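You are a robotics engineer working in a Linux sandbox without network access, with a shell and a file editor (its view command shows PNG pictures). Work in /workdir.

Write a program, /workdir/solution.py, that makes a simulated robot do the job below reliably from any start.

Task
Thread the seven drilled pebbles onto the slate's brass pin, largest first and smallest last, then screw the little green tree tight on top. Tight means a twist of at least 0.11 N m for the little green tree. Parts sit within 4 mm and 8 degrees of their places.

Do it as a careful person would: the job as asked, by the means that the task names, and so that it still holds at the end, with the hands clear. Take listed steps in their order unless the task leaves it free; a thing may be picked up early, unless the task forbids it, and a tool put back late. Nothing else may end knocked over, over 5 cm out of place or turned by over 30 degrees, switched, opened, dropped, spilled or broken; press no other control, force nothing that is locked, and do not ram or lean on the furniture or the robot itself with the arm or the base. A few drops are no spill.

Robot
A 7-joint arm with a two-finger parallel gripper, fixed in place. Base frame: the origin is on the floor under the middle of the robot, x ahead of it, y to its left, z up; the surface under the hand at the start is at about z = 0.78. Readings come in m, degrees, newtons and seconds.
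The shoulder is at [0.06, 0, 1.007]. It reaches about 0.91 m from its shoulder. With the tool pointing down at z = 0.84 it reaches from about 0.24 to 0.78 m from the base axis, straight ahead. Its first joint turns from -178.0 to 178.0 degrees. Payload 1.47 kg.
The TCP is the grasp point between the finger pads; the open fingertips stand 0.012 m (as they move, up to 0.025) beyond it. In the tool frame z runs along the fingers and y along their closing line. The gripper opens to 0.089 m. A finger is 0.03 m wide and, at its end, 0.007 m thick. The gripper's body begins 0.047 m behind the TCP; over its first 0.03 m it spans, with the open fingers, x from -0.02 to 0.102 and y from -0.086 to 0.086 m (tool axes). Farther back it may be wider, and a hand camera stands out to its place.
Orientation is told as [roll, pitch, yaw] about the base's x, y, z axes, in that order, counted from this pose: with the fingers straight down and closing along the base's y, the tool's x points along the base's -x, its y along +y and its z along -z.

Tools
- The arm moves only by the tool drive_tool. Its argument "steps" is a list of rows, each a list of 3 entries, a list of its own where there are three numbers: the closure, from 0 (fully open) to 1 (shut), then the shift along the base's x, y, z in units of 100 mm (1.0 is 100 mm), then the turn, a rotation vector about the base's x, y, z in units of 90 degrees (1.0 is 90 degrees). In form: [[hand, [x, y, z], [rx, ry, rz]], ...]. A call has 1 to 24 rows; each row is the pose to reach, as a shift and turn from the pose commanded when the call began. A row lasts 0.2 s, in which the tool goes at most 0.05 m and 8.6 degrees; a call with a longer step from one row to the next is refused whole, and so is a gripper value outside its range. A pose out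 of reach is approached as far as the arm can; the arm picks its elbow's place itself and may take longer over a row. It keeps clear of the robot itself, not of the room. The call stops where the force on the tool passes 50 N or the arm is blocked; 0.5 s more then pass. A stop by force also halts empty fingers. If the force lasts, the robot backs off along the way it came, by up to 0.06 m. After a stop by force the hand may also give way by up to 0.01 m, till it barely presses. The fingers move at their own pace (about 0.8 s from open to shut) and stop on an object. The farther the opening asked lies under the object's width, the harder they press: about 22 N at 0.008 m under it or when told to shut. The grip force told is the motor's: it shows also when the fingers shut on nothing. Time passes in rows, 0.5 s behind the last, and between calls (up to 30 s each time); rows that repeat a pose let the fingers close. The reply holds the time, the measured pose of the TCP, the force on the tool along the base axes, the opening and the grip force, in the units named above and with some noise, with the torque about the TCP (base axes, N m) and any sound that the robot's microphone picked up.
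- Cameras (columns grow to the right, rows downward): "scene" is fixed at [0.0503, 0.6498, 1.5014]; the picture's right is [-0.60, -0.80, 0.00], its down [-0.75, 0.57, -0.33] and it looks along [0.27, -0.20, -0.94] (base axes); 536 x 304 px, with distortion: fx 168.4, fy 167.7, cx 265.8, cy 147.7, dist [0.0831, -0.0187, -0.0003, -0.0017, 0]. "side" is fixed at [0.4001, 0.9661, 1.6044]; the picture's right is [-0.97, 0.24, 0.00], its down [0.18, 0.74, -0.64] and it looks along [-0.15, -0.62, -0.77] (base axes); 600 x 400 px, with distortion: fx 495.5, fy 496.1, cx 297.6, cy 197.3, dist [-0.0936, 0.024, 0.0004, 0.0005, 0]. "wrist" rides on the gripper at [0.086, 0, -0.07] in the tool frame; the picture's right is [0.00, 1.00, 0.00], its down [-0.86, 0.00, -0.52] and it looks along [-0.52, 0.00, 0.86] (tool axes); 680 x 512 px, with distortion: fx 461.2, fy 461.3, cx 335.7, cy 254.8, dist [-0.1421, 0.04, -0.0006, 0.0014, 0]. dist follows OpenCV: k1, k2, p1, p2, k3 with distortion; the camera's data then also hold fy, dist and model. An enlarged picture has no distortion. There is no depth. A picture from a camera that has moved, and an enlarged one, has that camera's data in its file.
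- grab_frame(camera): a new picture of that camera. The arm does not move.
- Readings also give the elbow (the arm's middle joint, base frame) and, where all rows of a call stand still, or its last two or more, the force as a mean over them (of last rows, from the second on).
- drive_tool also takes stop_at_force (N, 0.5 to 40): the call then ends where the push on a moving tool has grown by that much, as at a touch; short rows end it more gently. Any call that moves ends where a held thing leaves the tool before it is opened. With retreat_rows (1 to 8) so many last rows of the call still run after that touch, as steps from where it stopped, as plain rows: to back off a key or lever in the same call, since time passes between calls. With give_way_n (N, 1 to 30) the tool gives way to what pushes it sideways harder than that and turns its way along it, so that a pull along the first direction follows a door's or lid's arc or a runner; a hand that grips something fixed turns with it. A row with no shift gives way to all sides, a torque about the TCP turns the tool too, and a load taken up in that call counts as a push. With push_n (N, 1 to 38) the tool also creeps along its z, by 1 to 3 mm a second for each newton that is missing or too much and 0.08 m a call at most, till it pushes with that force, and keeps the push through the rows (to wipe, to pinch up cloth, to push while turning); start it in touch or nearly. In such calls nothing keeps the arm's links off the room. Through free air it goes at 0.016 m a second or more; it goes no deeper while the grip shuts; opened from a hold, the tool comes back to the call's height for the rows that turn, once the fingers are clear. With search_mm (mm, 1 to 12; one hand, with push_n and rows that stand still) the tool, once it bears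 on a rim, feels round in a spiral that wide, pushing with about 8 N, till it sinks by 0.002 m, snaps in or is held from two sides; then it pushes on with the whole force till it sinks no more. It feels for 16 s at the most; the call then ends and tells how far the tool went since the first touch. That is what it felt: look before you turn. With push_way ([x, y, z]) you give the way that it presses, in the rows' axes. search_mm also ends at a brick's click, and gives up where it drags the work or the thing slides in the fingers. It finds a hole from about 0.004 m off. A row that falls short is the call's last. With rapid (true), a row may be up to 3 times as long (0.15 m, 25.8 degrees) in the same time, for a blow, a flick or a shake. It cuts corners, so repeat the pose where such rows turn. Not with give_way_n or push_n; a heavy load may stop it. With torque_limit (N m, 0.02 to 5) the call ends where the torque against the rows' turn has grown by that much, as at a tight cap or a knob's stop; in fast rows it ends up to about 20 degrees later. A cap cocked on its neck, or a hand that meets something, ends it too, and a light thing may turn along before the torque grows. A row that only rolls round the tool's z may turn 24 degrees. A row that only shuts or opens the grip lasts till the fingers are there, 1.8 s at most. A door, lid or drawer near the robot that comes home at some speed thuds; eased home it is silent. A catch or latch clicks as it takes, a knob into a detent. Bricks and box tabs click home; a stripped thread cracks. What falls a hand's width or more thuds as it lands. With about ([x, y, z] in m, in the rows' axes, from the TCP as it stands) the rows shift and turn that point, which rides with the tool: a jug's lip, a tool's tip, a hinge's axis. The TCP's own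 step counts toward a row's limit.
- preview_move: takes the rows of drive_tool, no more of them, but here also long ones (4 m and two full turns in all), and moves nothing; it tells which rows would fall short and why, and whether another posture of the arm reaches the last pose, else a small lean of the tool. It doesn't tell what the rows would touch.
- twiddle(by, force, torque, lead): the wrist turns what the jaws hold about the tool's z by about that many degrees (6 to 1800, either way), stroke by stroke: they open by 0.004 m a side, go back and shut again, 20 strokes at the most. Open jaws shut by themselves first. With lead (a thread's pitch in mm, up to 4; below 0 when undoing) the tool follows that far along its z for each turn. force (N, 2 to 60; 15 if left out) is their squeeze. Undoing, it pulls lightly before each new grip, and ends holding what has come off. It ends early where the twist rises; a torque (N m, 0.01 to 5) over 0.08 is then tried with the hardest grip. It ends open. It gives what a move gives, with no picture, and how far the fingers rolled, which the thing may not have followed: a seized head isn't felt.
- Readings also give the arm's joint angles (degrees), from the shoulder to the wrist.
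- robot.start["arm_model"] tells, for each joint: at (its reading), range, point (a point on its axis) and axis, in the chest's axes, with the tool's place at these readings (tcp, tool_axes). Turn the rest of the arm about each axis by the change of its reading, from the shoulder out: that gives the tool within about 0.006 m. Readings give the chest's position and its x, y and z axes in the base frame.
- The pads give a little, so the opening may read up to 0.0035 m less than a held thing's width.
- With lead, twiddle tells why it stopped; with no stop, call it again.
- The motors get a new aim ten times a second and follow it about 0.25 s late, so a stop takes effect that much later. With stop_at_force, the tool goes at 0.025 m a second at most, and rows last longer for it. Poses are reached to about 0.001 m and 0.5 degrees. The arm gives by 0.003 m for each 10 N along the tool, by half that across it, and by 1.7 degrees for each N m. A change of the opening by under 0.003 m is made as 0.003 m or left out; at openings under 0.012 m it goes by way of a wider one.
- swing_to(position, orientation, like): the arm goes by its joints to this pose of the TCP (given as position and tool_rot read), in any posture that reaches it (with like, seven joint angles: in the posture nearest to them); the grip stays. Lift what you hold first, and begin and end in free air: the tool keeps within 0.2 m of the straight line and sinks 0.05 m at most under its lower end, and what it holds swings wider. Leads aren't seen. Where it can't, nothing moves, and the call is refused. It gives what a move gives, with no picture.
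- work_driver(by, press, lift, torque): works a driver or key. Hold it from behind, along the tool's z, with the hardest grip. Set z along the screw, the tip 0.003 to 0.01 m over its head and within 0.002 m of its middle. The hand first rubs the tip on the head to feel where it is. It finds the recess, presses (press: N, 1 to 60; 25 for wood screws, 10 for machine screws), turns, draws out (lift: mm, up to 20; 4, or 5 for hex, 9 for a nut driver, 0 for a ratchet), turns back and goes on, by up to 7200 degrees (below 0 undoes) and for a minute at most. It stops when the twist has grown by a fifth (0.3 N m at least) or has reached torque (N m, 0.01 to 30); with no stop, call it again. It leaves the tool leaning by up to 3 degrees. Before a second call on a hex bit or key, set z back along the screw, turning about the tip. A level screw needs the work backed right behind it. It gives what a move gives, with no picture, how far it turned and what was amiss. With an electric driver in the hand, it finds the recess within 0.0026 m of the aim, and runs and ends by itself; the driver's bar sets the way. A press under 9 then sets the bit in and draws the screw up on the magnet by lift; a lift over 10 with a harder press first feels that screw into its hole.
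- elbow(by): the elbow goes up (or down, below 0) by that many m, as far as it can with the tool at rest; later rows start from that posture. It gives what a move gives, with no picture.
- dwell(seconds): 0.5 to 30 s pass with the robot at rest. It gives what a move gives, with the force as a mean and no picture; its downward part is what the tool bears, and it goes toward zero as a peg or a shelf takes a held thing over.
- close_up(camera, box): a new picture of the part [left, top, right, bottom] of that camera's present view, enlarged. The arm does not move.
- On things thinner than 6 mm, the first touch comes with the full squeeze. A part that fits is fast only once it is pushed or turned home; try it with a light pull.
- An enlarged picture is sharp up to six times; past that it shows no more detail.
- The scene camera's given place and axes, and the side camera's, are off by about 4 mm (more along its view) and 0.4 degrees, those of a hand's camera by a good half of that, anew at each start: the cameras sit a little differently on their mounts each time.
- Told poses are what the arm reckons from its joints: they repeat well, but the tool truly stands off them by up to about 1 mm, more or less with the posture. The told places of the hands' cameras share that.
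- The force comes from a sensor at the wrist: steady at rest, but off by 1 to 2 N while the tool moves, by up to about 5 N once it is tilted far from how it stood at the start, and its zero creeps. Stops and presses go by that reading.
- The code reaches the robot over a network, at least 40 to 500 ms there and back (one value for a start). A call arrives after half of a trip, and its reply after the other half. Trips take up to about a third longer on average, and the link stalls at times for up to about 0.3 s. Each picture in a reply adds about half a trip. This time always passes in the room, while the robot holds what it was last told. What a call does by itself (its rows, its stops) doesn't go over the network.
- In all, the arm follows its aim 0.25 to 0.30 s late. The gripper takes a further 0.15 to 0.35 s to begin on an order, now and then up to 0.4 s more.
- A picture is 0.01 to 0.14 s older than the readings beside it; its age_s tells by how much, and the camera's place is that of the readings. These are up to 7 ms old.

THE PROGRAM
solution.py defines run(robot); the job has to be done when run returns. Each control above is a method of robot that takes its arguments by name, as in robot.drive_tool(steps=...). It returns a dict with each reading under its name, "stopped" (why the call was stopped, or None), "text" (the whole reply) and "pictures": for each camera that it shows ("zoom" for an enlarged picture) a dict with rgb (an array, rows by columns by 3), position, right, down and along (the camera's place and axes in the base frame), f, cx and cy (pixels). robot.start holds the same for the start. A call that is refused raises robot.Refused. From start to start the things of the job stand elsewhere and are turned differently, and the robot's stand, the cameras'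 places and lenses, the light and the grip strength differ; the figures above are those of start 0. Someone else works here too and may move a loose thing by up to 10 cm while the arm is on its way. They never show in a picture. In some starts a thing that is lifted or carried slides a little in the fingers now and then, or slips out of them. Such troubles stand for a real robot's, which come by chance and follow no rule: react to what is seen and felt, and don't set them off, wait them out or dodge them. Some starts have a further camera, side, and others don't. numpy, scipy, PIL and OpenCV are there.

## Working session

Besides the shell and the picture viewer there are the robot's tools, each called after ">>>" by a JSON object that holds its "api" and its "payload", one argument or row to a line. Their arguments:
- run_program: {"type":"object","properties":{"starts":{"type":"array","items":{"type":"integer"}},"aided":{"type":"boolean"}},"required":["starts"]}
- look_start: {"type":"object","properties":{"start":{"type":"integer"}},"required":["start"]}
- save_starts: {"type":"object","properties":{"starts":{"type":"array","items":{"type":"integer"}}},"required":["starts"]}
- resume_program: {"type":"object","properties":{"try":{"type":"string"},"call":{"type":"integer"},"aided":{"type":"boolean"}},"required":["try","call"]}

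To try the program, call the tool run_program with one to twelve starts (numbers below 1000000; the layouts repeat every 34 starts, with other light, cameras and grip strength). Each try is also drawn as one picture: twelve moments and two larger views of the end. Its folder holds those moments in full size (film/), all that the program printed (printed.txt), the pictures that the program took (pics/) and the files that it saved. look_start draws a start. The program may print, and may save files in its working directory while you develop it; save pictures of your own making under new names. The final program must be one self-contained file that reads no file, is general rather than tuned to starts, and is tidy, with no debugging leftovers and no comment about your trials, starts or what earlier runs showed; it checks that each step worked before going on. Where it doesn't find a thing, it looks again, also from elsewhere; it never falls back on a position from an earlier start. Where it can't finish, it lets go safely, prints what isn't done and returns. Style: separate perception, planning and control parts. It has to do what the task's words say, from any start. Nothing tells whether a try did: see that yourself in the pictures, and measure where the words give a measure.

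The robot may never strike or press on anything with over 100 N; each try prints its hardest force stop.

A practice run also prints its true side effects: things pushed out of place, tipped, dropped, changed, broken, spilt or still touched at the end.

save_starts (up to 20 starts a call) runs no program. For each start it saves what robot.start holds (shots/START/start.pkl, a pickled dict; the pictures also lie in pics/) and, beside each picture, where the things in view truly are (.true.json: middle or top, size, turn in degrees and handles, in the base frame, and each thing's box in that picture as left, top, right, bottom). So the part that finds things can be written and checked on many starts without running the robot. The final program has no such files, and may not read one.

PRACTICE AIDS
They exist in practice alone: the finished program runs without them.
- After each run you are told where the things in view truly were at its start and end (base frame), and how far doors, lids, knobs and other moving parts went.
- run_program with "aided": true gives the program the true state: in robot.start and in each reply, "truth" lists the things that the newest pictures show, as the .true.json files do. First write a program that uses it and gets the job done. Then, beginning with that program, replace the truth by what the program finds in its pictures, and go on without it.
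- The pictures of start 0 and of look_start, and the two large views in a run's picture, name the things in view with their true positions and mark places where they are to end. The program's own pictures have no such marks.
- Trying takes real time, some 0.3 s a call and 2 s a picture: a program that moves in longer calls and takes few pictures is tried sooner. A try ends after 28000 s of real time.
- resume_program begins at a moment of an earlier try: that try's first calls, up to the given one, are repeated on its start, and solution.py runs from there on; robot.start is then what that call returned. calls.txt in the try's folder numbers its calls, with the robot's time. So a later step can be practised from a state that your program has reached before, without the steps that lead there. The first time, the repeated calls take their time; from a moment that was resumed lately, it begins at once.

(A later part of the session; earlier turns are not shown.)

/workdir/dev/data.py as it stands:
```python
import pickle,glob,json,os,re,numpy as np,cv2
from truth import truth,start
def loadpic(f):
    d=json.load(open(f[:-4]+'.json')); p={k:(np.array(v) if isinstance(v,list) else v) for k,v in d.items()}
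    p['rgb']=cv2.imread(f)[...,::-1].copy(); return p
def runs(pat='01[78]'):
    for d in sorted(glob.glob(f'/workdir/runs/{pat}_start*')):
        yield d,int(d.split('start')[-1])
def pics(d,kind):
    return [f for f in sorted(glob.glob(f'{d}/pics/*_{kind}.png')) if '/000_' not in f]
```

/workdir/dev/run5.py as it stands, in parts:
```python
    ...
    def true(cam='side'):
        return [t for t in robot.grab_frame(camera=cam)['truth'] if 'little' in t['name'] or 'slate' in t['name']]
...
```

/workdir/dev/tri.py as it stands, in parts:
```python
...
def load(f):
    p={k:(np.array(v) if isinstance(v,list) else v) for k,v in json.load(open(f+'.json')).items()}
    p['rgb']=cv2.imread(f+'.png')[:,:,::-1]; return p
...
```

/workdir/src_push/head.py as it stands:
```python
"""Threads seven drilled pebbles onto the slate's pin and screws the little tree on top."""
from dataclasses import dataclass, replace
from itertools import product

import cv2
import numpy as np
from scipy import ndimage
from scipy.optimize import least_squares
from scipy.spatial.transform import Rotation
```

```bash
cd /workdir; grep -nE 'stopped|force on|blocked|push' runs/027_start4/log.txt | cut -c1-260 | head -60; diff <(cd src; cat *.py) <(cd src_push; cat *.py) | head -150
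```

```text
153:drive 144.2 [0.4197, 0.3931, 0.8447] [0.0, 0.0, -120.1] F [0.3, 0.0, 0.5] M [0.0, 0.01, -0.01] op 0.0 q [45, 20, 3, 112, -1, 48, -11] {'stop_at_force': 2} stopped in row 5: the force on the tool changed by as much as was aske  
154:drive 148.3 [0.3967, 0.353, 0.8349] [0.0, 0.0, -120.1] F [0.2, 0.3, -0.3] M [-0.04, 0.01, 0.0] op 0.0 q [44, 14, 3, 123, -1, 43, -13] {'push_n': 3, 'push_way': [0, 0, -1]}   
183:drive 180.6 [0.4208, 0.3893, 0.8397] [0.0, 0.1, -120.0] F [0.6, 0.1, 0.6] M [-0.02, 0.01, -0.02] op 0.0 q [46, 20, 1, 113, 0, 47, -12] {'stop_at_force': 2} stopped in row 8: the force on the tool changed by as much as was aske  
184:drive 184.6 [0.4203, 0.3439, 0.8271] [0.0, 0.1, -120.0] F [0.4, 0.4, -0.2] M [-0.05, 0.05, 0.0] op 0.0 q [43, 16, 0, 121, 0, 42, -16] {'push_n': 3, 'push_way': [0, 0, -1]}   
212:drive 215.9 [0.4218, 0.3878, 0.8393] [0.2, 0.0, -120.2] F [1.1, -0.1, 1.0] M [-0.06, -0.01, -0.02] op 0.0 q [47, 20, 0, 113, 0, 47, -12] {'stop_at_force': 2} stopped in row 8: the force on the tool changed by as much as was aske  
213:drive 219.9 [0.3817, 0.3653, 0.8415] [0.1, -0.1, -120.1] F [0.0, 0.1, 0.1] M [-0.04, 0.03, 0.0] op 0.0 q [48, 13, 1, 123, -1, 44, -11] {'push_n': 3, 'push_way': [0, 0, -1]}   
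242:drive 250.5 [0.3921, 0.3682, 0.8426] [0.2, 0.2, -120.1] F [0.3, 0.7, -0.1] M [-0.1, 0.01, 0.0] op 0.0 q [48, 14, 0, 121, 0, 44, -12] {'stop_at_force': 2} stopped in row 6: the force on the tool changed by as much as was aske  
243:drive 254.5 [0.3926, 0.3228, 0.8221] [0.2, 0.2, -120.1] F [0.1, 0.5, -0.3] M [-0.07, 0.0, -0.01] op 0.0 q [45, 11, -1, 129, 0, 39, -16] {'push_n': 3, 'push_way': [0, 0, -1]}   
272:drive 285.3 [0.3913, 0.3676, 0.8422] [-0.1, 0.0, -119.9] F [0.3, 0.3, 0.0] M [-0.07, 0.04, 0.0] op 0.0 q [48, 14, 0, 121, 0, 45, -12] {'stop_at_force': 2} stopped in row 6: the force on the tool changed by as much as was aske  
273:drive 289.3 [0.3688, 0.3289, 0.824] [-0.1, 0.0, -119.9] F [0.3, 0.6, -0.2] M [-0.08, 0.02, -0.01] op 0.0 q [46, 9, 0, 132, 0, 39, -13] {'push_n': 3, 'push_way': [0, 0, -1]}   
328:drive 342.8 [0.373, 0.4464, 0.9548] [-0.2, 49.0, -59.2] F [0.8, -0.5, -0.9] M [0.04, 0.08, 0.05] op 0.0567 q [27, 12, 12, 115, 56, 60, -114] {'stop_at_force': 3.5} stopped in row 6: the force on the tool changed by as much as was aske  
330:drive 344.2 [0.3729, 0.4463, 0.9547] [-0.2, 49.0, -59.2] F [0.6, -0.2, -0.6] M [0.04, 0.07, 0.05] op 0.0564 q [27, 12, 12, 115, 56, 60, -114] {'stop_at_force': 3.5} stopped in row 3: the force on the tool changed by as much as was aske  
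332:drive 345.9 [0.3728, 0.4459, 0.9544] [-0.3, 49.0, -59.3] F [0.2, -0.9, -0.7] M [0.01, 0.06, 0.05] op 0.0567 q [27, 12, 12, 115, 56, 60, -114] {'stop_at_force': 6.0} stopped in row 4: the force on the tool changed by as much as was aske  
335:drive 348.9 [0.3726, 0.446, 0.9539] [-0.3, 49.0, -59.2] F [0.2, -0.9, -1.2] M [0.04, 0.07, 0.05] op 0.0564 q [27, 12, 12, 115, 56, 60, -114] {'stop_at_force': 8.5} stopped in row 5: the force on the tool changed by as much as was aske  
359:drive 365.9 [0.3733, 0.4471, 0.9544] [-0.3, 49.0, -59.3] F [0.1, -1.6, -1.1] M [0.09, 0.1, 0.03] op 0.0564 q [31, 12, 8, 114, 56, 61, -115] {'stop_at_force': 3.5} stopped in row 6: the force on the tool changed by as much as was aske  
362:drive 368.5 [0.3733, 0.4472, 0.9544] [-0.2, 49.0, -59.2] F [0.2, -0.7, -0.8] M [0.1, 0.08, 0.0] op 0.0564 q [31, 12, 8, 114, 56, 61, -115] {'stop_at_force': 3.5} stopped in row 3: the force on the tool changed by as much as was aske  
364:drive 370.1 [0.3732, 0.4468, 0.9542] [-0.3, 49.0, -59.3] F [0.1, -1.1, -0.6] M [0.06, 0.07, 0.02] op 0.0564 q [31, 12, 8, 115, 56, 61, -115] {'stop_at_force': 6.0} stopped in row 4: the force on the tool changed by as much as was aske  
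367:drive 373.2 [0.373, 0.4467, 0.9539] [-0.1, 49.1, -59.0] F [0.0, -1.0, -1.2] M [0.06, 0.07, 0.02] op 0.0564 q [31, 12, 8, 115, 57, 61, -115] {'stop_at_force': 8.5} stopped in row 5: the force on the tool changed by as much as was aske  
393:drive 391.5 [0.3739, 0.4466, 0.9538] [-0.1, 49.2, -59.0] F [0.3, -0.4, -0.5] M [0.07, 0.06, 0.03] op 0.0564 q [30, 12, 9, 115, 56, 61, -115] {'stop_at_force': 3.5} stopped in row 3: the force on the tool changed by as much as was aske  
395:drive 393.0 [0.3739, 0.4463, 0.9537] [-0.1, 49.1, -59.0] F [0.4, -0.8, -0.3] M [0.05, 0.07, 0.04] op 0.0564 q [30, 12, 9, 115, 56, 61, -115] {'stop_at_force': 6.0} stopped in row 4: the force on the tool changed by as much as was aske  
397:drive 394.7 [0.3736, 0.4465, 0.9531] [-0.1, 49.1, -59.0] F [0.3, -0.5, -1.6] M [0.04, 0.07, 0.04] op 0.0564 q [30, 12, 9, 115, 56, 61, -115] {'stop_at_force': 8.5} stopped in row 5: the force on the tool changed by as much as was aske  
461:drive 462.7 [0.3682, 0.4502, 0.9477] [0.0, 49.0, -59.1] F [0.2, -0.3, -2.2] M [0.08, 0.02, 0.0] op 0.0564 q [30, 12, 10, 116, 57, 59, -115] {'stop_at_force': 3.5} stopped in row 5: the force on the tool changed by as much as was aske  
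471:drive 475.4 [0.3684, 0.4499, 0.8305] [0.1, 49.0, -59.0] F [0.0, -0.6, -0.7] M [0.09, 0.02, 0.01] op 0.0564 q [30, 25, 12, 117, 64, 50, -129] {'stop_at_force': 3.5} stopped in row 10: the force on the tool changed by as much as was ask  
533:drive 564.5 [0.1658, 0.4897, 0.8396] [-0.1, 0.0, -90.0] F [0.0, 0.3, -0.2] M [-0.04, -0.02, 0.02] op 0.0 q [75, 16, 3, 120, -1, 45, -12] {'stop_at_force': 2} stopped in row 8: the force on the tool changed by as much as was aske  
534:drive 568.6 [0.2053, 0.5131, 0.8227] [-0.1, 0.1, -90.0] F [-0.1, 0.4, -0.1] M [-0.06, -0.02, 0.01] op 0.0 q [72, 22, 2, 113, -1, 45, -15] {'push_n': 3, 'push_way': [0, 0, -1]}   
603:drive 635.9 [0.3661, 0.4529, 0.8469] [-0.1, 49.0, 171.0] F [-0.9, -0.3, 0.3] M [-0.06, -0.05, -0.02] op 0.0753 q [78, 23, -8, 117, -64, 52, 128] {'stop_at_force': 3.5} stopped in row 5: the force on the tool changed by as much as was aske  
723:drive 788.4 [0.366, 0.4505, 0.9535] [-0.1, 48.9, -59.1] F [0.8, -0.4, -0.8] M [0.09, 0.03, 0.01] op 0.0624 q [35, 12, 5, 116, 58, 60, -115] {'stop_at_force': 3.5} stopped in row 6: the force on the tool changed by as much as was aske  
725:drive 789.9 [0.3665, 0.4503, 0.9528] [-0.1, 48.8, -59.1] F [1.2, -0.3, -1.1] M [0.07, 0.05, 0.03] op 0.0624 q [35, 12, 5, 115, 58, 60, -115] {'stop_at_force': 3.5} stopped in row 4: the force on the tool changed by as much as was aske  
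749:drive 807.6 [0.3672, 0.4508, 0.9532] [-0.1, 48.8, -59.1] F [1.1, -0.5, -0.8] M [0.06, 0.03, 0.01] op 0.0612 q [34, 12, 6, 115, 57, 60, -115] {'stop_at_force': 3.5} stopped in row 6: the force on the tool changed by as much as was aske  
751:drive 809.1 [0.3676, 0.4509, 0.953] [-0.1, 48.9, -59.1] F [0.9, -0.5, -0.6] M [0.07, 0.05, 0.02] op 0.0612 q [34, 12, 6, 115, 57, 60, -115] {'stop_at_force': 3.5} stopped in row 3: the force on the tool changed by as much as was aske  
775:drive 826.0 [0.3671, 0.4506, 0.9528] [-0.1, 48.9, -59.1] F [1.1, -0.2, -0.4] M [0.06, 0.09, 0.07] op 0.0612 q [33, 12, 7, 115, 57, 60, -115] {'stop_at_force': 3.5} stopped in row 6: the force on the tool changed by as much as was aske  
777:drive 827.5 [0.3666, 0.4506, 0.9521] [-0.1, 48.9, -59.2] F [0.7, 0.0, -1.6] M [0.07, 0.07, 0.04] op 0.0609 q [33, 12, 7, 115, 57, 60, -115] {'stop_at_force': 3.5} stopped in row 4: the force on the tool changed by as much as was aske  
848:drive 906.2 [0.3592, 0.4546, 0.8685] [-0.2, 49.0, 170.7] F [0.1, 0.2, 0.5] M [-0.05, 0.03, -0.04] op 0.0465 q [77, 20, -6, 117, -63, 54, 126] {'stop_at_force': 3.5} stopped in row 10: the force on the tool changed by as much as was ask  
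912:drive 996.9 [0.4986, 0.3914, 0.8508] [0.0, 24.8, -90.2] F [0.7, 0.1, 0.3] M [0.06, 0.05, 0.04] op 0.0 q [30, 23, 8, 113, 32, 33, -78] {'stop_at_force': 2} stopped in row 5: the force on the tool changed by as much as was aske  
913:drive 1000.9 [0.5214, 0.4308, 0.835] [0.0, 24.8, -90.2] F [0.7, -0.2, -0.4] M [0.07, 0.07, 0.06] op 0.0 q [33, 31, 7, 103, 29, 34, -74] {'push_n': 3, 'push_way': [0, 0, -1]}   
976:drive 1062.8 [0.3681, 0.4488, 0.8857] [0.1, 48.8, -58.8] F [1.0, -0.6, -0.4] M [0.1, 0.12, 0.06] op 0.0573 q [32, 18, 9, 117, 60, 54, -123] {'stop_at_force': 3.5} stopped in row 6: the force on the tool changed by as much as was aske  
1006:drive 1110.7 [0.1538, 0.4579, 0.8058] [0.0, 54.9, 164.9] F [0.5, -0.5, 1.3] M [0.03, 0.15, -0.04] op 0.048 q [99, 32, 0, 111, -50, 75, 146] {'stop_at_force': 3} stopped in row 15: the force on the tool changed by as much as was ask  
1045:drive 1165.4 [0.173, 0.4485, 0.8413] [0.3, 0.0, -90.1] F [1.3, -0.1, 0.6] M [0.02, 0.17, 0.0] op 0.0 q [74, 9, 2, 128, -1, 42, -13] {'stop_at_force': 2} stopped in row 7: the force on the tool changed by as much as was aske  
1046:drive 1169.6 [0.1335, 0.4707, 0.8283] [0.3, 0.0, -90.1] F [1.5, -0.2, 0.2] M [0.04, 0.2, 0.0] op 0.0 q [77, 13, 4, 126, -2, 41, -8] {'push_n': 3, 'push_way': [0, 0, -1]}   
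1107:drive 1229.8 [0.3596, 0.4547, 0.9038] [0.0, 49.2, 171.3] F [0.7, -0.3, 0.9] M [0.03, 0.15, 0.02] op 0.0372 q [77, 16, -5, 117, -61, 57, 121] {'stop_at_force': 3.5} stopped in row 10: the force on the tool changed by as much as was ask  
1169:drive 1317.2 [0.4236, 0.3993, 0.8394] [-0.2, 25.1, -120.3] F [1.3, -0.3, 1.2] M [0.07, 0.2, 0.1] op 0.0 q [44, 14, 5, 133, 24, 10, -34] {'stop_at_force': 2} stopped in row 10: the force on the tool changed by as much as was ask  
1170:drive 1321.2 [0.463, 0.3766, 0.8296] [-0.2, 25.1, -120.3] F [1.2, -0.4, 0.3] M [0.06, 0.14, 0.07] op 0.0 q [36, 17, 8, 130, 28, 11, -43] {'push_n': 3, 'push_way': [0, 0, -1]}   
1200:drive 1361.5 [0.431, 0.3895, 0.8369] [0.1, 0.1, -120.1] F [1.6, -0.4, 1.1] M [0.04, 0.24, 0.01] op 0.0 q [47, 22, -1, 111, 0, 47, -14] {'stop_at_force': 2} stopped in row 9: the force on the tool changed by as much as was aske  
1201:drive 1365.5 [0.4528, 0.3501, 0.8248] [0.1, 0.1, -120.1] F [1.4, -0.3, 0.4] M [0.04, 0.21, 0.0] op 0.0 q [43, 21, -2, 114, 1, 44, -19] {'push_n': 3, 'push_way': [0, 0, -1]}   
1258:drive 1422.2 [0.3699, 0.4473, 0.9496] [-0.1, 49.0, -59.1] F [1.4, -0.8, -0.7] M [0.09, 0.16, 0.09] op 0.0321 q [33, 12, 6, 115, 57, 60, -116] {'stop_at_force': 3.5} stopped in row 5: the force on the tool changed by as much as was aske  
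1260:drive 1423.6 [0.3699, 0.4472, 0.9495] [0.0, 49.0, -59.1] F [1.5, -0.9, -0.6] M [0.14, 0.15, 0.08] op 0.0321 q [33, 12, 6, 115, 57, 60, -116] {'stop_at_force': 3.5} stopped in row 3: the force on the tool changed by as much as was aske  
1264:drive 1428.0 [0.3695, 0.4474, 0.921] [0.0, 49.0, -59.0] F [1.4, -0.8, 0.2] M [0.09, 0.14, 0.08] op 0.0321 q [33, 15, 7, 116, 59, 58, -119] {'stop_at_force': 3.5} stopped in row 7: the force on the tool changed by as much as was aske  
1337:drive 1505.3 [0.36, 0.4538, 0.9377] [0.1, 48.8, 171.0] F [0.6, -0.6, 0.8] M [0.04, 0.13, 0.03] op 0.0267 q [77, 13, -4, 116, -58, 60, 117] {'stop_at_force': 3.5} stopped in row 2: the force on the tool changed by as much as was aske  
1366:drive 1545.9 [0.3841, 0.3677, 0.8673] [0.1, 0.2, -123.1] F [1.3, -1.5, 0.2] M [0.07, 0.25, 0.0] op 0.0249 q [44, 11, 4, 121, -1, 48, -7] {'stop_at_force': 3} stopped in row 3: the force on the tool changed by as much as was aske  
1389:drive 1572.7 [0.3811, 0.3527, 0.8745] [-0.1, 0.0, -149.9] F [1.6, -0.4, 0.0] M [0.05, 0.24, 0.01] op 0.0 q [45, 8, 3, 124, 0, 48, 18] {'stop_at_force': 2} stopped in row 14: the force on the tool changed by as much as was ask  
1390:drive 1576.8 [0.4205, 0.33, 0.8776] [-0.1, 0.0, -149.9] F [2.1, -1.0, 2.3] M [0.09, 0.28, 0.03] op 0.0 q [42, 10, 1, 121, 0, 50, 12] {'push_n': 3, 'push_way': [0, 0, -1]}   
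1410:drive 1600.3 [0.3835, 0.3471, 0.8745] [0.0, 0.0, -149.8] F [1.8, -0.7, -0.1] M [0.11, 0.27, -0.01] op 0.0 q [42, 8, 5, 124, -1, 48, 18] {'stop_at_force': 2} stopped in row 14: the force on the tool changed by as much as was ask  
1411:drive 1604.3 [0.4228, 0.324, 0.8741] [0.0, 0.0, -149.8] F [1.5, -0.6, -0.2] M [0.1, 0.23, 0.01] op 0.0 q [39, 10, 3, 121, -1, 49, 12] {'push_n': 3, 'push_way': [0, 0, -1]}   
1431:drive 1628.1 [0.3845, 0.3477, 0.8745] [-0.1, -0.1, -120.0] F [1.4, -0.8, 0.1] M [0.12, 0.21, 0.01] op 0.0 q [45, 8, 2, 124, 0, 49, -13] {'stop_at_force': 2} stopped in row 14: the force on the tool changed by as much as was ask  
1432:drive 1632.3 [0.3624, 0.3083, 0.8781] [-0.1, -0.1, -120.1] F [1.3, -1.3, 2.4] M [0.13, 0.21, 0.01] op 0.0 q [44, 0, 1, 133, 0, 47, -14] {'push_n': 3, 'push_way': [0, 0, -1]}   
1502:drive 1718.2 [0.4134, 0.3235, 0.8046] [-0.1, 0.0, -150.1] F [-0.7, -1.3, 3.5] M [0.08, 0.26, 0.0] op 0.0 q [39, 16, 4, 126, -1, 38, 14] {'push_n': 3, 'push_way': [0, 0, -1]}   
1570:drive 1801.5 [0.4478, 0.3571, 0.8739] [0.1, 0.2, -179.9] F [1.9, -1.1, 0.9] M [0.15, 0.2, 0.0] op 0.0 q [41, 17, 2, 112, -1, 52, 43] {'stop_at_force': 2} stopped in row 15: the force on the tool changed by as much as was ask  
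1571:drive 1805.8 [0.4086, 0.3342, 0.8761] [0.1, 0.1, -179.9] F [1.3, -1.2, 1.6] M [0.12, 0.17, -0.01] op 0.0 q [42, 9, 2, 122, -1, 49, 44] {'push_n': 3, 'push_way': [0, 0, -1]}   
1591:drive 1829.5 [0.4172, 0.3636, 0.8745] [0.0, 0.1, -120.2] F [1.3, -0.9, 0.0] M [0.14, 0.2, 0.01] op 0.0 q [44, 14, 2, 116, 0, 50, -14] {'stop_at_force': 2} stopped in row 14: the force on the tool changed by as much as was ask  
1592:drive 1833.5 [0.3944, 0.3245, 0.8778] [0.0, 0.0, -120.1] F [0.9, -1.2, 2.0] M [0.17, 0.18, 0.01] op 0.0 q [43, 6, 1, 126, 0, 48, -16] {'push_n': 3, 'push_way': [0, 0, -1]}   
36a37,40
>     def off_colour(self, tints):
>         """How far tints lie from its own, which glare may fade."""
>         return np.min([np.linalg.norm(tints - fade * np.array(self.tint), axis=-1) for fade in (1, 0.8, 0.6)], axis=0)
> 
260,266d263
< def off_colour(kind, tints):
<     """How far tints lie from this pebble's, which glare may fade; infinite where another's fits clearly better."""
<     offs = {each: np.min([np.linalg.norm(tints - fade * np.array(each.tint), axis=-1) for fade in (1, 0.8, 0.6)], axis=0)
<             for each in KINDS}
<     return np.where(offs[kind] < np.min(list(offs.values()), axis=0) + 0.08, offs[kind], np.inf)
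< 
< 
313,315c310,315
<     """A thing that stands, leans or is wedged in, so that it has to be drawn clear before it can be taken."""
<     place: np.ndarray
<     edge: float = None      # azimuth of the long axis, for a pebble that stands on its edge
---
>     """A thing that stands, leans or is wedged in, so that it has to be pushed before it can be taken."""
>     place: np.ndarray       # its middle, at the height where it is best pushed
>     yaw: float
>     length: float
>     width: float
>     score: float
338a339,341
>     def as_stray(self):
>         return Stray(at_height(self.place, BENCH_Z + 0.005), self.yaw, self.kind.length, self.kind.width, self.score)
> 
385,386c388,389
<         off = off_colour(kind, face_tint)
<         if off > 0.3:
---
>         off_colour = kind.off_colour(face_tint)
>         if off_colour > 0.33:
392c395
<         scores = fit.sum(axis=1) / np.maximum(visible.sum(axis=1), 0.85 * len(angles)) - 0.3 * off
---
>         scores = fit.sum(axis=1) / np.maximum(visible.sum(axis=1), 0.85 * len(angles)) - 0.3 * off_colour
407,410c410,413
<     best, edge_yaws = np.zeros(edges.shape, np.float32), np.full(edges.shape, None)
<     for yaw, length, width in product(range(0, 180, 12), kind.length * np.array([0.86, 0.93, 1.0, 1.08]),
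<                                       np.linspace(kind.height, 1.08 * kind.width, 7)):
<         kernel = oval_kernel(yaw, length / step, width / step)
---
>     best, shapes = np.zeros(edges.shape, np.float32), np.zeros(edges.shape + (3,))
>     for shape in product(range(0, 180, 12), kind.length * np.array([0.86, 0.93, 1.0, 1.08]),
>                          np.linspace(kind.height, 1.08 * kind.width, 7)):
>         kernel = oval_kernel(shape[0], shape[1] / step, shape[2] / step)
412c415
<         edge_yaws[fit > best] = yaw if width < 0.58 * length else None
---
>         shapes[fit > best] = shape
414,416c417,418
<     score = best * ring_mean(off_colour(kind, tint(colours)) < 0.22, 0, 5)
<     dbg('   stray scores', [round(float(score[cell]), 2) for cell in peaks(score, 0.55, 10, 8)])
<     return [Stray(points[cell], edge_yaws[cell]) for cell in peaks(score, 0.65, 10, 8)]
---
>     score = best * ring_mean(kind.off_colour(tint(colours)) < 0.22, 0, 5)
>     return [Stray(points[cell], *shapes[cell], float(score[cell])) for cell in peaks(score, 0.65, 10, 8)]
516a519,521
>     def as_stray(self):
>         return Stray(at_height(self.place, BENCH_Z + 0.008), self.yaw, TREE_LENGTH + 0.025, 2 * CROWN_RADIUS, self.score)
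> 
581c586,587
<     return [Stray(points[cell]) for cell in peaks(density, 0.04, 30, 12)]
---
>     return [Stray(points[cell], 0, 2 * CROWN_RADIUS, 2 * CROWN_RADIUS, float(density[cell]))
>             for cell in peaks(density, 0.04, 30, 12)]
704c710
<         dbg('   strays', [(np.round(s.place[:2], 3).tolist(), s.edge, bool(self.ground.is_bare(s.place))) for s in found])
---
>         dbg('   strays', [(np.round(s.place[:2], 3).tolist(), round(s.score, 2), bool(self.ground.is_bare(s.place))) for s in found])
731c737
< DRAG = 0.045            # a stray is drawn that far
---
> PUSH = 0.045            # a stray is pushed that far
835,836c841
<         self.tried = []             # grasps already tried on the thing at hand
<         self.drags = 0              # how often that thing has been drawn clear
---
>         self.tried = []             # grasps and pushes already tried on the thing at hand
883a889,891
>     def staleness(self, grasp):
>         return 2.5 * sum(map(grasp.resembles, self.tried))
> 
886,887c894
<         failures = sum(level_distance(grasp.pose.tcp, thing.place) < 0.035 for grasp in self.tried)
<         if failures >= (3 if thing.sure else 1):
---
>         if sum(level_distance(grasp.pose.tcp, thing.place) < 0.035 for grasp in self.tried) >= 4:
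890,893c897,898
<         options = []
<         for cost, grasp in tree_grasps(thing) if thing.name == TREE else pebble_grasps(thing):
<             cost += self.crowding(grasp.pose, grasp.opening, columns) + 2.5 * sum(map(grasp.resembles, self.tried))
<             options.append((cost, grasp.pose, grasp))
---
>         options = [(cost + self.crowding(grasp.pose, grasp.opening, columns) + self.staleness(grasp), grasp.pose, grasp)
>                    for cost, grasp in (tree_grasps(thing) if thing.name == TREE else pebble_grasps(thing))]
908,916c913,914
<     def drag(self, stray, joints):
<         """Pose, posture over it and stroke with which the shut fingertips draw a stray toward free bench."""
<         def awkwardness(az):
<             landing = stray.place + DRAG * heading(az)
<             astray = min(level_distance(landing, spot) for spot in self.bench_spots())
<             rolling = 0 if stray.edge is None else np.cos(np.radians(az - stray.edge)) ** 2
<             return astray + 2 * max(0, 0.06 - self.room_round(landing)) + 0.15 * rolling
< 
<         stroke = DRAG * heading(sorted(range(0, 360, 30), key=awkwardness)[self.drags % 3])
---
>     def push(self, stray, joints):
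>         """Where the shut fingertips go down and how they move, to push a stray over and toward free bench."""
917a916
>         on_edge = stray.width < 0.58 * stray.length
919,925c918,934
<         for az, lean in product(range(0, 360, 30), (0, 25, 45)):
<             corner = np.array([-0.015 if lean else 0, 0, fingertip(0)])
<             poses = [pose_with(corner, at_height(stray.place, SLATE_TOP + 0.005) + share * stroke, az, lean)
<                      for share in (0, 0.5, 1)]
<             farthest = max(poses, key=lambda pose: level_distance(pose.tcp, self.kinematics.shoulder))
<             options.append((max(self.crowding(pose, 0, columns) for pose in poses) + lean / 60, farthest, poses[0]))
<         return *self.cheapest(options, joints), stroke
---
>         for az in range(0, 360, 30):
>             way, landing = heading(az), stray.place + PUSH * heading(az)
>             astray = min(level_distance(landing, spot) for spot in self.bench_spots())
>             cost = 60 * (astray + max(0, 0.05 - self.room_round(landing)))
>             cost += 6 * on_edge * np.cos(np.radians(az - stray.yaw)) ** 2
>             start = stray.place - (np.abs(np.cos(np.radians(az - stray.yaw))) * (stray.length - stray.width) / 2
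>                                    + stray.width / 2 + 0.014) * way
>             stroke = (PUSH + 0.007) * way
>             for z, side, lean in product({start[2], max(start[2], SLATE_TOP + 0.003)}, (90, -90), (0, 25, 45)):
>                 corner = np.array([-0.015 if lean else 0, 0, fingertip(0)])
>                 grasp = Grasp(pose_with(corner, at_height(start, z), az + side, lean), 0, False)
>                 crowding = max(self.crowding(replace(grasp.pose, tcp=grasp.pose.tcp + share * stroke), 0, columns)
>                                for share in (0, 0.5, 1))
>                 options.append((cost + crowding + self.staleness(grasp) + 200 * (z - start[2]) + lean / 60,
>                                 grasp.pose, (grasp, stroke)))
>         best, posture = self.cheapest(options, joints)
>         return best and (replace(best[0], joints=posture), best[1])
1096,1100d1104
<     def wipe(self, stroke, force):
<         """Shifts the hand by stroke while it presses down with this force."""
<         self.move(self.tcp + stroke, step=0.003, push_n=force, push_way=[0, 0, -1])
<         self.tcp = self.measured()[0]
< 
1203c1207
<         self.planner.tried, self.planner.drags = [], 0
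---
>         self.planner.tried.clear()
1386c1390
```

```bash
cd /workdir; sed -n 1340,1372p runs/027_start4/log.txt | cut -c1-200; python3 - <<'E'
import json,glob
for f in sorted(glob.glob('shots/4/pics/*scene*.true.json'))[:1]:
    d=json.load(open(f))
    for t in (d if isinstance(d,list) else d.get('things',d)): print(t)
E
ls shots; ls dev
```

```text
drive 1508.6 [0.36, 0.4535, 0.9903] [0.1, 48.8, 171.0] F [0.9, -0.6, 0.3] M [0.06, 0.13, 0.03] op 0.0432 q [76, 9, -4, 113, -55, 64, 111]    
drive 1510.6 [0.3601, 0.4536, 0.9901] [0.1, 48.8, 171.0] F [0.8, -0.5, 0.3] M [0.06, 0.12, 0.02] op 0.0885 q [76, 9, -4, 113, -55, 64, 111]    
view 170 uppermost 1510.6 drift [-0.2  0.   0.3]
   on the stack blue ('blue', 0.54)
   route 2
swing 1513.3 [0.4016, 0.4931, 0.9952] [6.8, 24.4, -152.7] F [1.2, -0.4, -0.1] M [0.06, 0.15, 0.03] op 0.0885 q [62, 12, -1, 103, -25, 50, 49] [ 63.  12.  -2. 103. -25.  50.  49.]   
swing 1515.2 [0.443, 0.5317, 0.9955] [-0.1, 31.2, -125.7] F [1.5, -0.6, -0.2] M [0.08, 0.17, 0.11] op 0.0885 q [52, 15, 2, 105, -1, 28, 0] [ 54.  15.  -0. 105.  -0.  28.   0.]   
view 171 locate 1515.2 drift [0.3 0.6 0.1]
   seen tree [0.4748 0.6125 0.7982] yaw -82 score 0.45 err [10.8 47.5] yaw 47 tilt 80 z 0.799
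   seen tree [0.4637 0.5633 0.7982] yaw 52 score 0.87 err [-0.3 -1.7] yaw 1 tilt 80 z 0.799
   cheapest inf
   cheapest 3.79
   route 1
swing 1518.2 [0.4533, 0.5503, 0.9896] [0.0, 0.1, -127.9] F [1.6, -0.9, 0.6] M [0.13, 0.22, 0.0] op 0.0885 q [54, 50, 2, 39, -1, 91, 3] [54. 50. -0. 40. -0. 90.  3.]   
drive 1520.4 [0.4531, 0.5504, 0.9892] [0.1, 0.0, -127.9] F [1.4, -0.5, -0.1] M [0.08, 0.21, 0.0] op 0.0417 q [54, 50, 2, 39, -1, 91, 3]    
drive 1526.3 [0.4534, 0.55, 0.8657] [0.1, 0.0, -127.9] F [1.6, -0.6, -0.2] M [0.08, 0.25, 0.01] op 0.0417 q [53, 48, 2, 63, -2, 69, 3] {'stop_at_force': 6}   
view 172 grip 1526.3 drift [-0.1 -0.1  0.5]
   seen tree [0.4636 0.5639 0.7982] yaw 52 score 0.97 err [-0.4 -1.1] yaw 1 tilt 80 z 0.799
drive 1528.2 [0.4537, 0.5503, 0.8558] [0.1, 0.0, -127.9] F [1.6, -0.6, 0.1] M [0.09, 0.25, 0.01] op 0.0417 q [53, 49, 2, 64, -2, 68, 3]    
drive 1531.4 [0.4545, 0.5515, 0.8087] [0.1, 0.3, -128.0] F [2.2, -0.1, 3.0] M [0.14, 0.23, -0.01] op 0.0417 q [53, 52, 2, 66, -2, 62, 3] {'stop_at_force': 6}   
drive 1534.0 [0.4544, 0.551, 0.8078] [-0.1, 0.2, -128.1] F [2.3, -0.3, 2.8] M [0.22, 0.26, -0.02] op 0.0249 q [53, 52, 2, 66, -2, 62, 3]    
drive 1536.5 [0.4529, 0.5506, 0.9889] [0.0, -0.1, -128.0] F [1.4, -0.7, -1.3] M [0.09, 0.23, 0.01] op 0.0249 q [54, 51, 3, 38, -2, 91, 3]    
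   cheapest 0.32
   route 1
swing 1538.9 [0.3834, 0.3676, 0.9883] [0.1, 0.2, -123.1] F [1.3, -0.8, -0.9] M [0.1, 0.22, 0.01] op 0.0249 q [45, 3, 4, 110, 0, 67, -8] [ 49.   3.  -0. 110.  -0.  67.  -8.]   
drive 1544.5 [0.384, 0.3676, 0.8717] [0.1, 0.2, -123.1] F [1.6, -0.7, -0.8] M [0.09, 0.25, 0.0] op 0.0249 q [44, 10, 4, 121, -1, 49, -8] {'stop_at_force': 3}   
drive 1545.9 [0.3841, 0.3677, 0.8673] [0.1, 0.2, -123.1] F [1.3, -1.5, 0.2] M [0.07, 0.25, 0.0] op 0.0249 q [44, 11, 4, 121, -1, 48, -7] {'stop_at_force': 3} stopped in row 3: the force on the tool ch
drive 1547.7 [0.3842, 0.3678, 0.8673] [0.1, 0.2, -123.1] F [1.7, -0.7, -0.2] M [0.09, 0.25, 0.01] op 0.0411 q [44, 11, 4, 121, -1, 48, -7]    
drive 1549.8 [0.3835, 0.3676, 0.9887] [0.1, 0.2, -123.1] F [1.6, -0.7, -0.3] M [0.1, 0.25, 0.0] op 0.0411 q [44, 3, 5, 110, 0, 67, -8]    
drive 1551.8 [0.3836, 0.3677, 0.9886] [0.1, 0.2, -123.1] F [1.7, -0.6, -0.3] M [0.09, 0.26, 0.0] op 0.0888 q [44, 3, 5, 110, 0, 67, -8]    
   route 1
swing 1553.7 [0.3597, 0.3391, 0.9953] [-0.2, 31.1, -131.7] F [1.3, -0.4, -0.3] M [0.08, 0.15, 0.08] op 0.0888 q [47, -23, 1, 147, 1, 24, -1] [ 49. -23.   0. 148.  -0.  24.  -0.]   
view 173 misplace 1553.7 drift [ 0.  -0.1 -0.1]
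{'name': 'slate cairn base', 'centre': [0.369, 0.453, 0.857], 'size': [0.137, 0.114, 0.155], 'yaw': -45.0, 'tilt': 0, 'foot_top_z': [0.78, 0.935], 'box': [193, 195, 234, 235]}
{'name': 'grey drilled pebble', 'centre': [0.354, 0.292, 0.789], 'size': [0.085, 0.056, 0.019], 'yaw': -91.0, 'tilt': 0, 'foot_top_z': [0.78, 0.799], 'box': [162, 191, 187, 209]}
{'name': 'red drilled pebble', 'centre': [0.254, 0.579, 0.789], 'size': [0.076, 0.051, 0.018], 'yaw': -134.0, 'tilt': 0, 'foot_top_z': [0.78, 0.798], 'box': [248, 182, 265, 202]}
{'name': 'white drilled pebble', 'centre': [0.175, 0.452, 0.789], 'size': [0.066, 0.047, 0.018], 'yaw': 134.0, 'tilt': 0, 'foot_top_z': [0.78, 0.798], 'box': [224, 160, 240, 172]}
{'name': 'green drilled pebble', 'centre': [0.575, 0.259, 0.788], 'size': [0.057, 0.042, 0.017], 'yaw': -65.0, 'tilt': 0, 'foot_top_z': [0.78, 0.797], 'box': [116, 259, 139, 277]}
{'name': 'black drilled pebble', 'centre': [0.465, 0.36, 0.788], 'size': [0.05, 0.037, 0.017], 'yaw': 162.0, 'tilt': 0, 'foot_top_z': [0.78, 0.797], 'box': [169, 230, 184, 247]}
{'name': 'yellow drilled pebble', 'centre': [0.508, 0.409, 0.788], 'size': [0.042, 0.032, 0.016], 'yaw': 118.0, 'tilt': 0, 'foot_top_z': [0.78, 0.796], 'box': [177, 250, 191, 263]}
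{'name': 'blue drilled pebble', 'centre': [0.258, 0.695, 0.788], 'size': [0.035, 0.027, 0.016], 'yaw': 53.0, 'tilt': 0, 'foot_top_z': [0.78, 0.796], 'box': [282, 197, 291, 207]}
{'name': 'little green tree', 'centre': [0.464, 0.565, 0.799], 'size': [0.044, 0.044, 0.07], 'yaw': -129.0, 'tilt': 80, 'foot_top_z': [0.771, 0.827], 'box': [225, 242, 243, 265]}
0
1
10
11
12
13
14
15
16
17
18
19
2
20
21
22
23
24
25
26
27
28
29
3
30
31
32
33
4
5
6
7
8
9
a.jpg
arm0.py
b.jpg
build.sh
cases.py
collect1.py
data.py
drop.py
ed.py
feas.py
layout.py
lib.py
lib0.py
m_scene_0.jpg
m_scene_1.jpg
m_scene_2.jpg
m_side_0.jpg
m_side_1.jpg
m_side_2.jpg
m_wrist_0.jpg
m_wrist_1.jpg
m_wrist_2.jpg
m_wrist_3.jpg
mont.py
mt.py
odd.py
p.sh
prof.py
quiet.py
run1.py
run2.py
run3.py
run4.py
run5.py
scores.py
show.py
stats.py
stray.py
sum.sh
t_coil.py
t_coil2.py
t_coil3.py
t_hole.py
t_hole2.py
t_hole3.py
t_hull.py
t_off.py
t_pin.py
t_plan.py
t_reach.py
t_stray.py
t_stree.py
t_survey.py
t_tint.py
t_tree.py
t_tree2.py
top.jpg
tree2.pkl
trees.pkl
tri.py
truth.py
```

View /workdir/runs/027_start4/film.png

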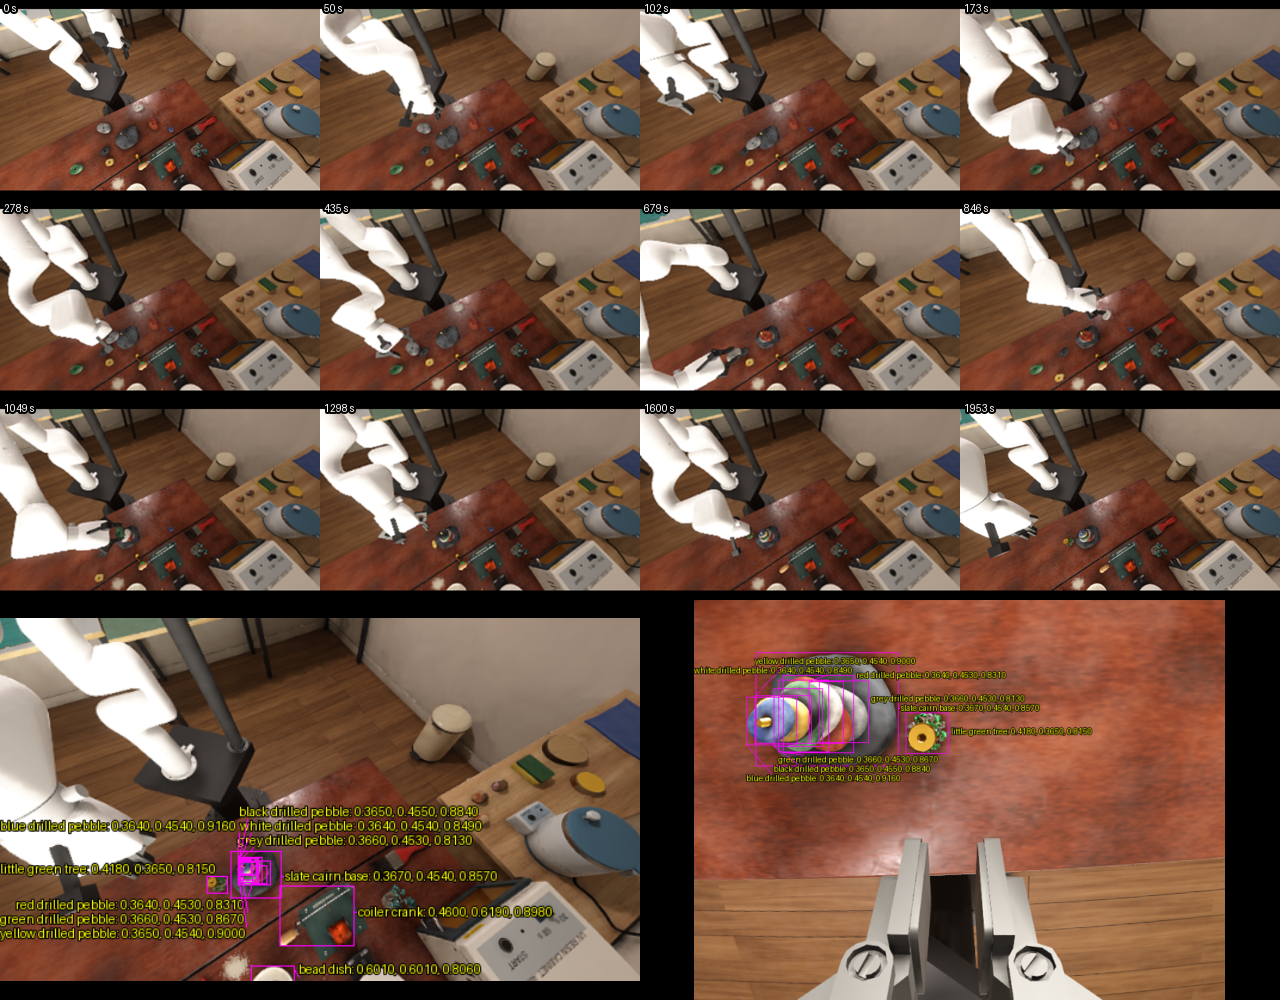

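```bash
cd /workdir; cat dev/show.py; cat dev/cases.py; cat dev/lib.py; cat dev/t_hull.py; python3 dev/show.py 0.9 2 027_4:171,172,174,2
```

```text
exec(open('/workdir/dev/lib.py').read())
# show.py scale cols run:ids ...
sc,cols=float(sys.argv[1]),int(sys.argv[2]); ims=[]
for a in sys.argv[3:]:
    d,ids=a.split(':'); R=views('/workdir/runs/'+d.replace('_','_start'))
    for i in ids.split(','):
        r=R[int(i)]; im=cv2.imread(r['file'])[...,::-1]
        ims.append(label(cv2.resize(im,None,fx=sc,fy=sc,interpolation=cv2.INTER_AREA),'%s %s %s'%(d,i,r['tag'])))
tile(ims,cols)
exec(open('/workdir/dev/lib.py').read())
def tname(n): return 'little green tree' if n==TREE else n+' drilled pebble'
def all_views(batches,tags):
    for d in sorted(sum([glob.glob('/workdir/runs/%s_start*'%b) for b in batches],[])):
        T={}
        for i,r in enumerate(views(d)):
            for t in r['truth'] or []: T[t['name']]=t
            if r['tag'] in tags and r['truth']: yield d.split('/')[-1].replace('start','')+':%d'%i,r,{t['name']:t for t in r['truth']},dict(T)
def middle(v,z=BENCH_Z+0.016):
    return v.slide(v.position+v.axes[:,2],z)
import sys,glob; sys.path.insert(0,'/workdir/dev')
from data import *
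VERBOSE=False
def dbg(*a):
    if VERBOSE: print(*a)
dbg_move=dbg_view=dbg_thing=dbg_end=lambda *a:None
for f in ['/workdir/src/head.py']+sorted(glob.glob('/workdir/src/[a-z]_*.py')): exec(compile(open(f).read(),f,'exec'))
np.set_printoptions(precision=3,suppress=True,linewidth=200)
def tile(ims,cols,out='/workdir/dev/a.jpg'):
    h=max(i.shape[0] for i in ims); w=max(i.shape[1] for i in ims); rows=-(-len(ims)//cols)
    M=np.zeros((rows*h,cols*w,3),np.uint8)
    for n,i in enumerate(ims):
        i=np.nan_to_num(i).clip(0,255).astype(np.uint8)
        if i.ndim==2: i=np.dstack([i]*3)
        M[n//cols*h:n//cols*h+i.shape[0],n%cols*w:n%cols*w+i.shape[1]]=i
    cv2.imwrite(out,M[...,::-1],[1,92])
def views(d):
    "the recorded views of a run, as (record, View)"
    R=pickle.load(open(d+'/views.pkl','rb')); F=sorted(f for f in glob.glob(d+'/pics/*.png') if '/000_' not in f); out=[]; i=0
    for r in R:
        while i<len(F) and np.abs(np.array(json.load(open(F[i][:-4]+'.json'))['position'])-r['told']).max()>2e-4: i+=1
        if i==len(F): break
        r['file']=F[i]; i+=1; out.append(r)
    return out
def view_of(r):
    v=View(loadpic(r['file'])); v.position,v.axes,v.hidden=r['position'],r['axes'],r['hidden']; v.hand=r.get('hand'); return v
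def label(im,t):
    im=np.ascontiguousarray(np.nan_to_num(im).clip(0,255).astype(np.uint8)); cv2.putText(im,t,(3,14),0,0.45,(255,255,0),1); return im
exec(open('/workdir/dev/t_survey.py').read().split("if __name__")[0])
def is_wood(colours):
    t = tint(colours)
    return (t[...,0] > 0.12) & (t[...,1] > -1.6*t[...,0]) & (t[...,1]<0.03)
ims=[]
for d,s in runs():
    if s in (0,3): continue
    T=truth(s); c=T['slate cairn base']['c']
    V=[hidefingers(View(loadpic(f))) for f in pics(d,'wrist')]; V=[v for v in V if v.position[2]>1.195]
    G=square_grid(np.array([0.35,0.5,BENCH_Z]),0.5,0.005)
    C=[v.colours(G,0.002) for v in V]
    seen=np.sum([np.isfinite(k[...,0]) for k in C],0); wood=np.sum([is_wood(k) for k in C],0)
    m=(seen>0)&(wood==0)
    o=ndimage.binary_opening(m,np.ones((5,5)))
    top=np.nan_to_num(np.exp(np.nanmedian(C,axis=0))-8)
    top[m]=0.5*top[m]+[0,0,127]; top[o]=[0,255,255]
    ims+=[cv2.resize(top,None,fx=2,fy=2,interpolation=0)]
tile(ims,4)
```

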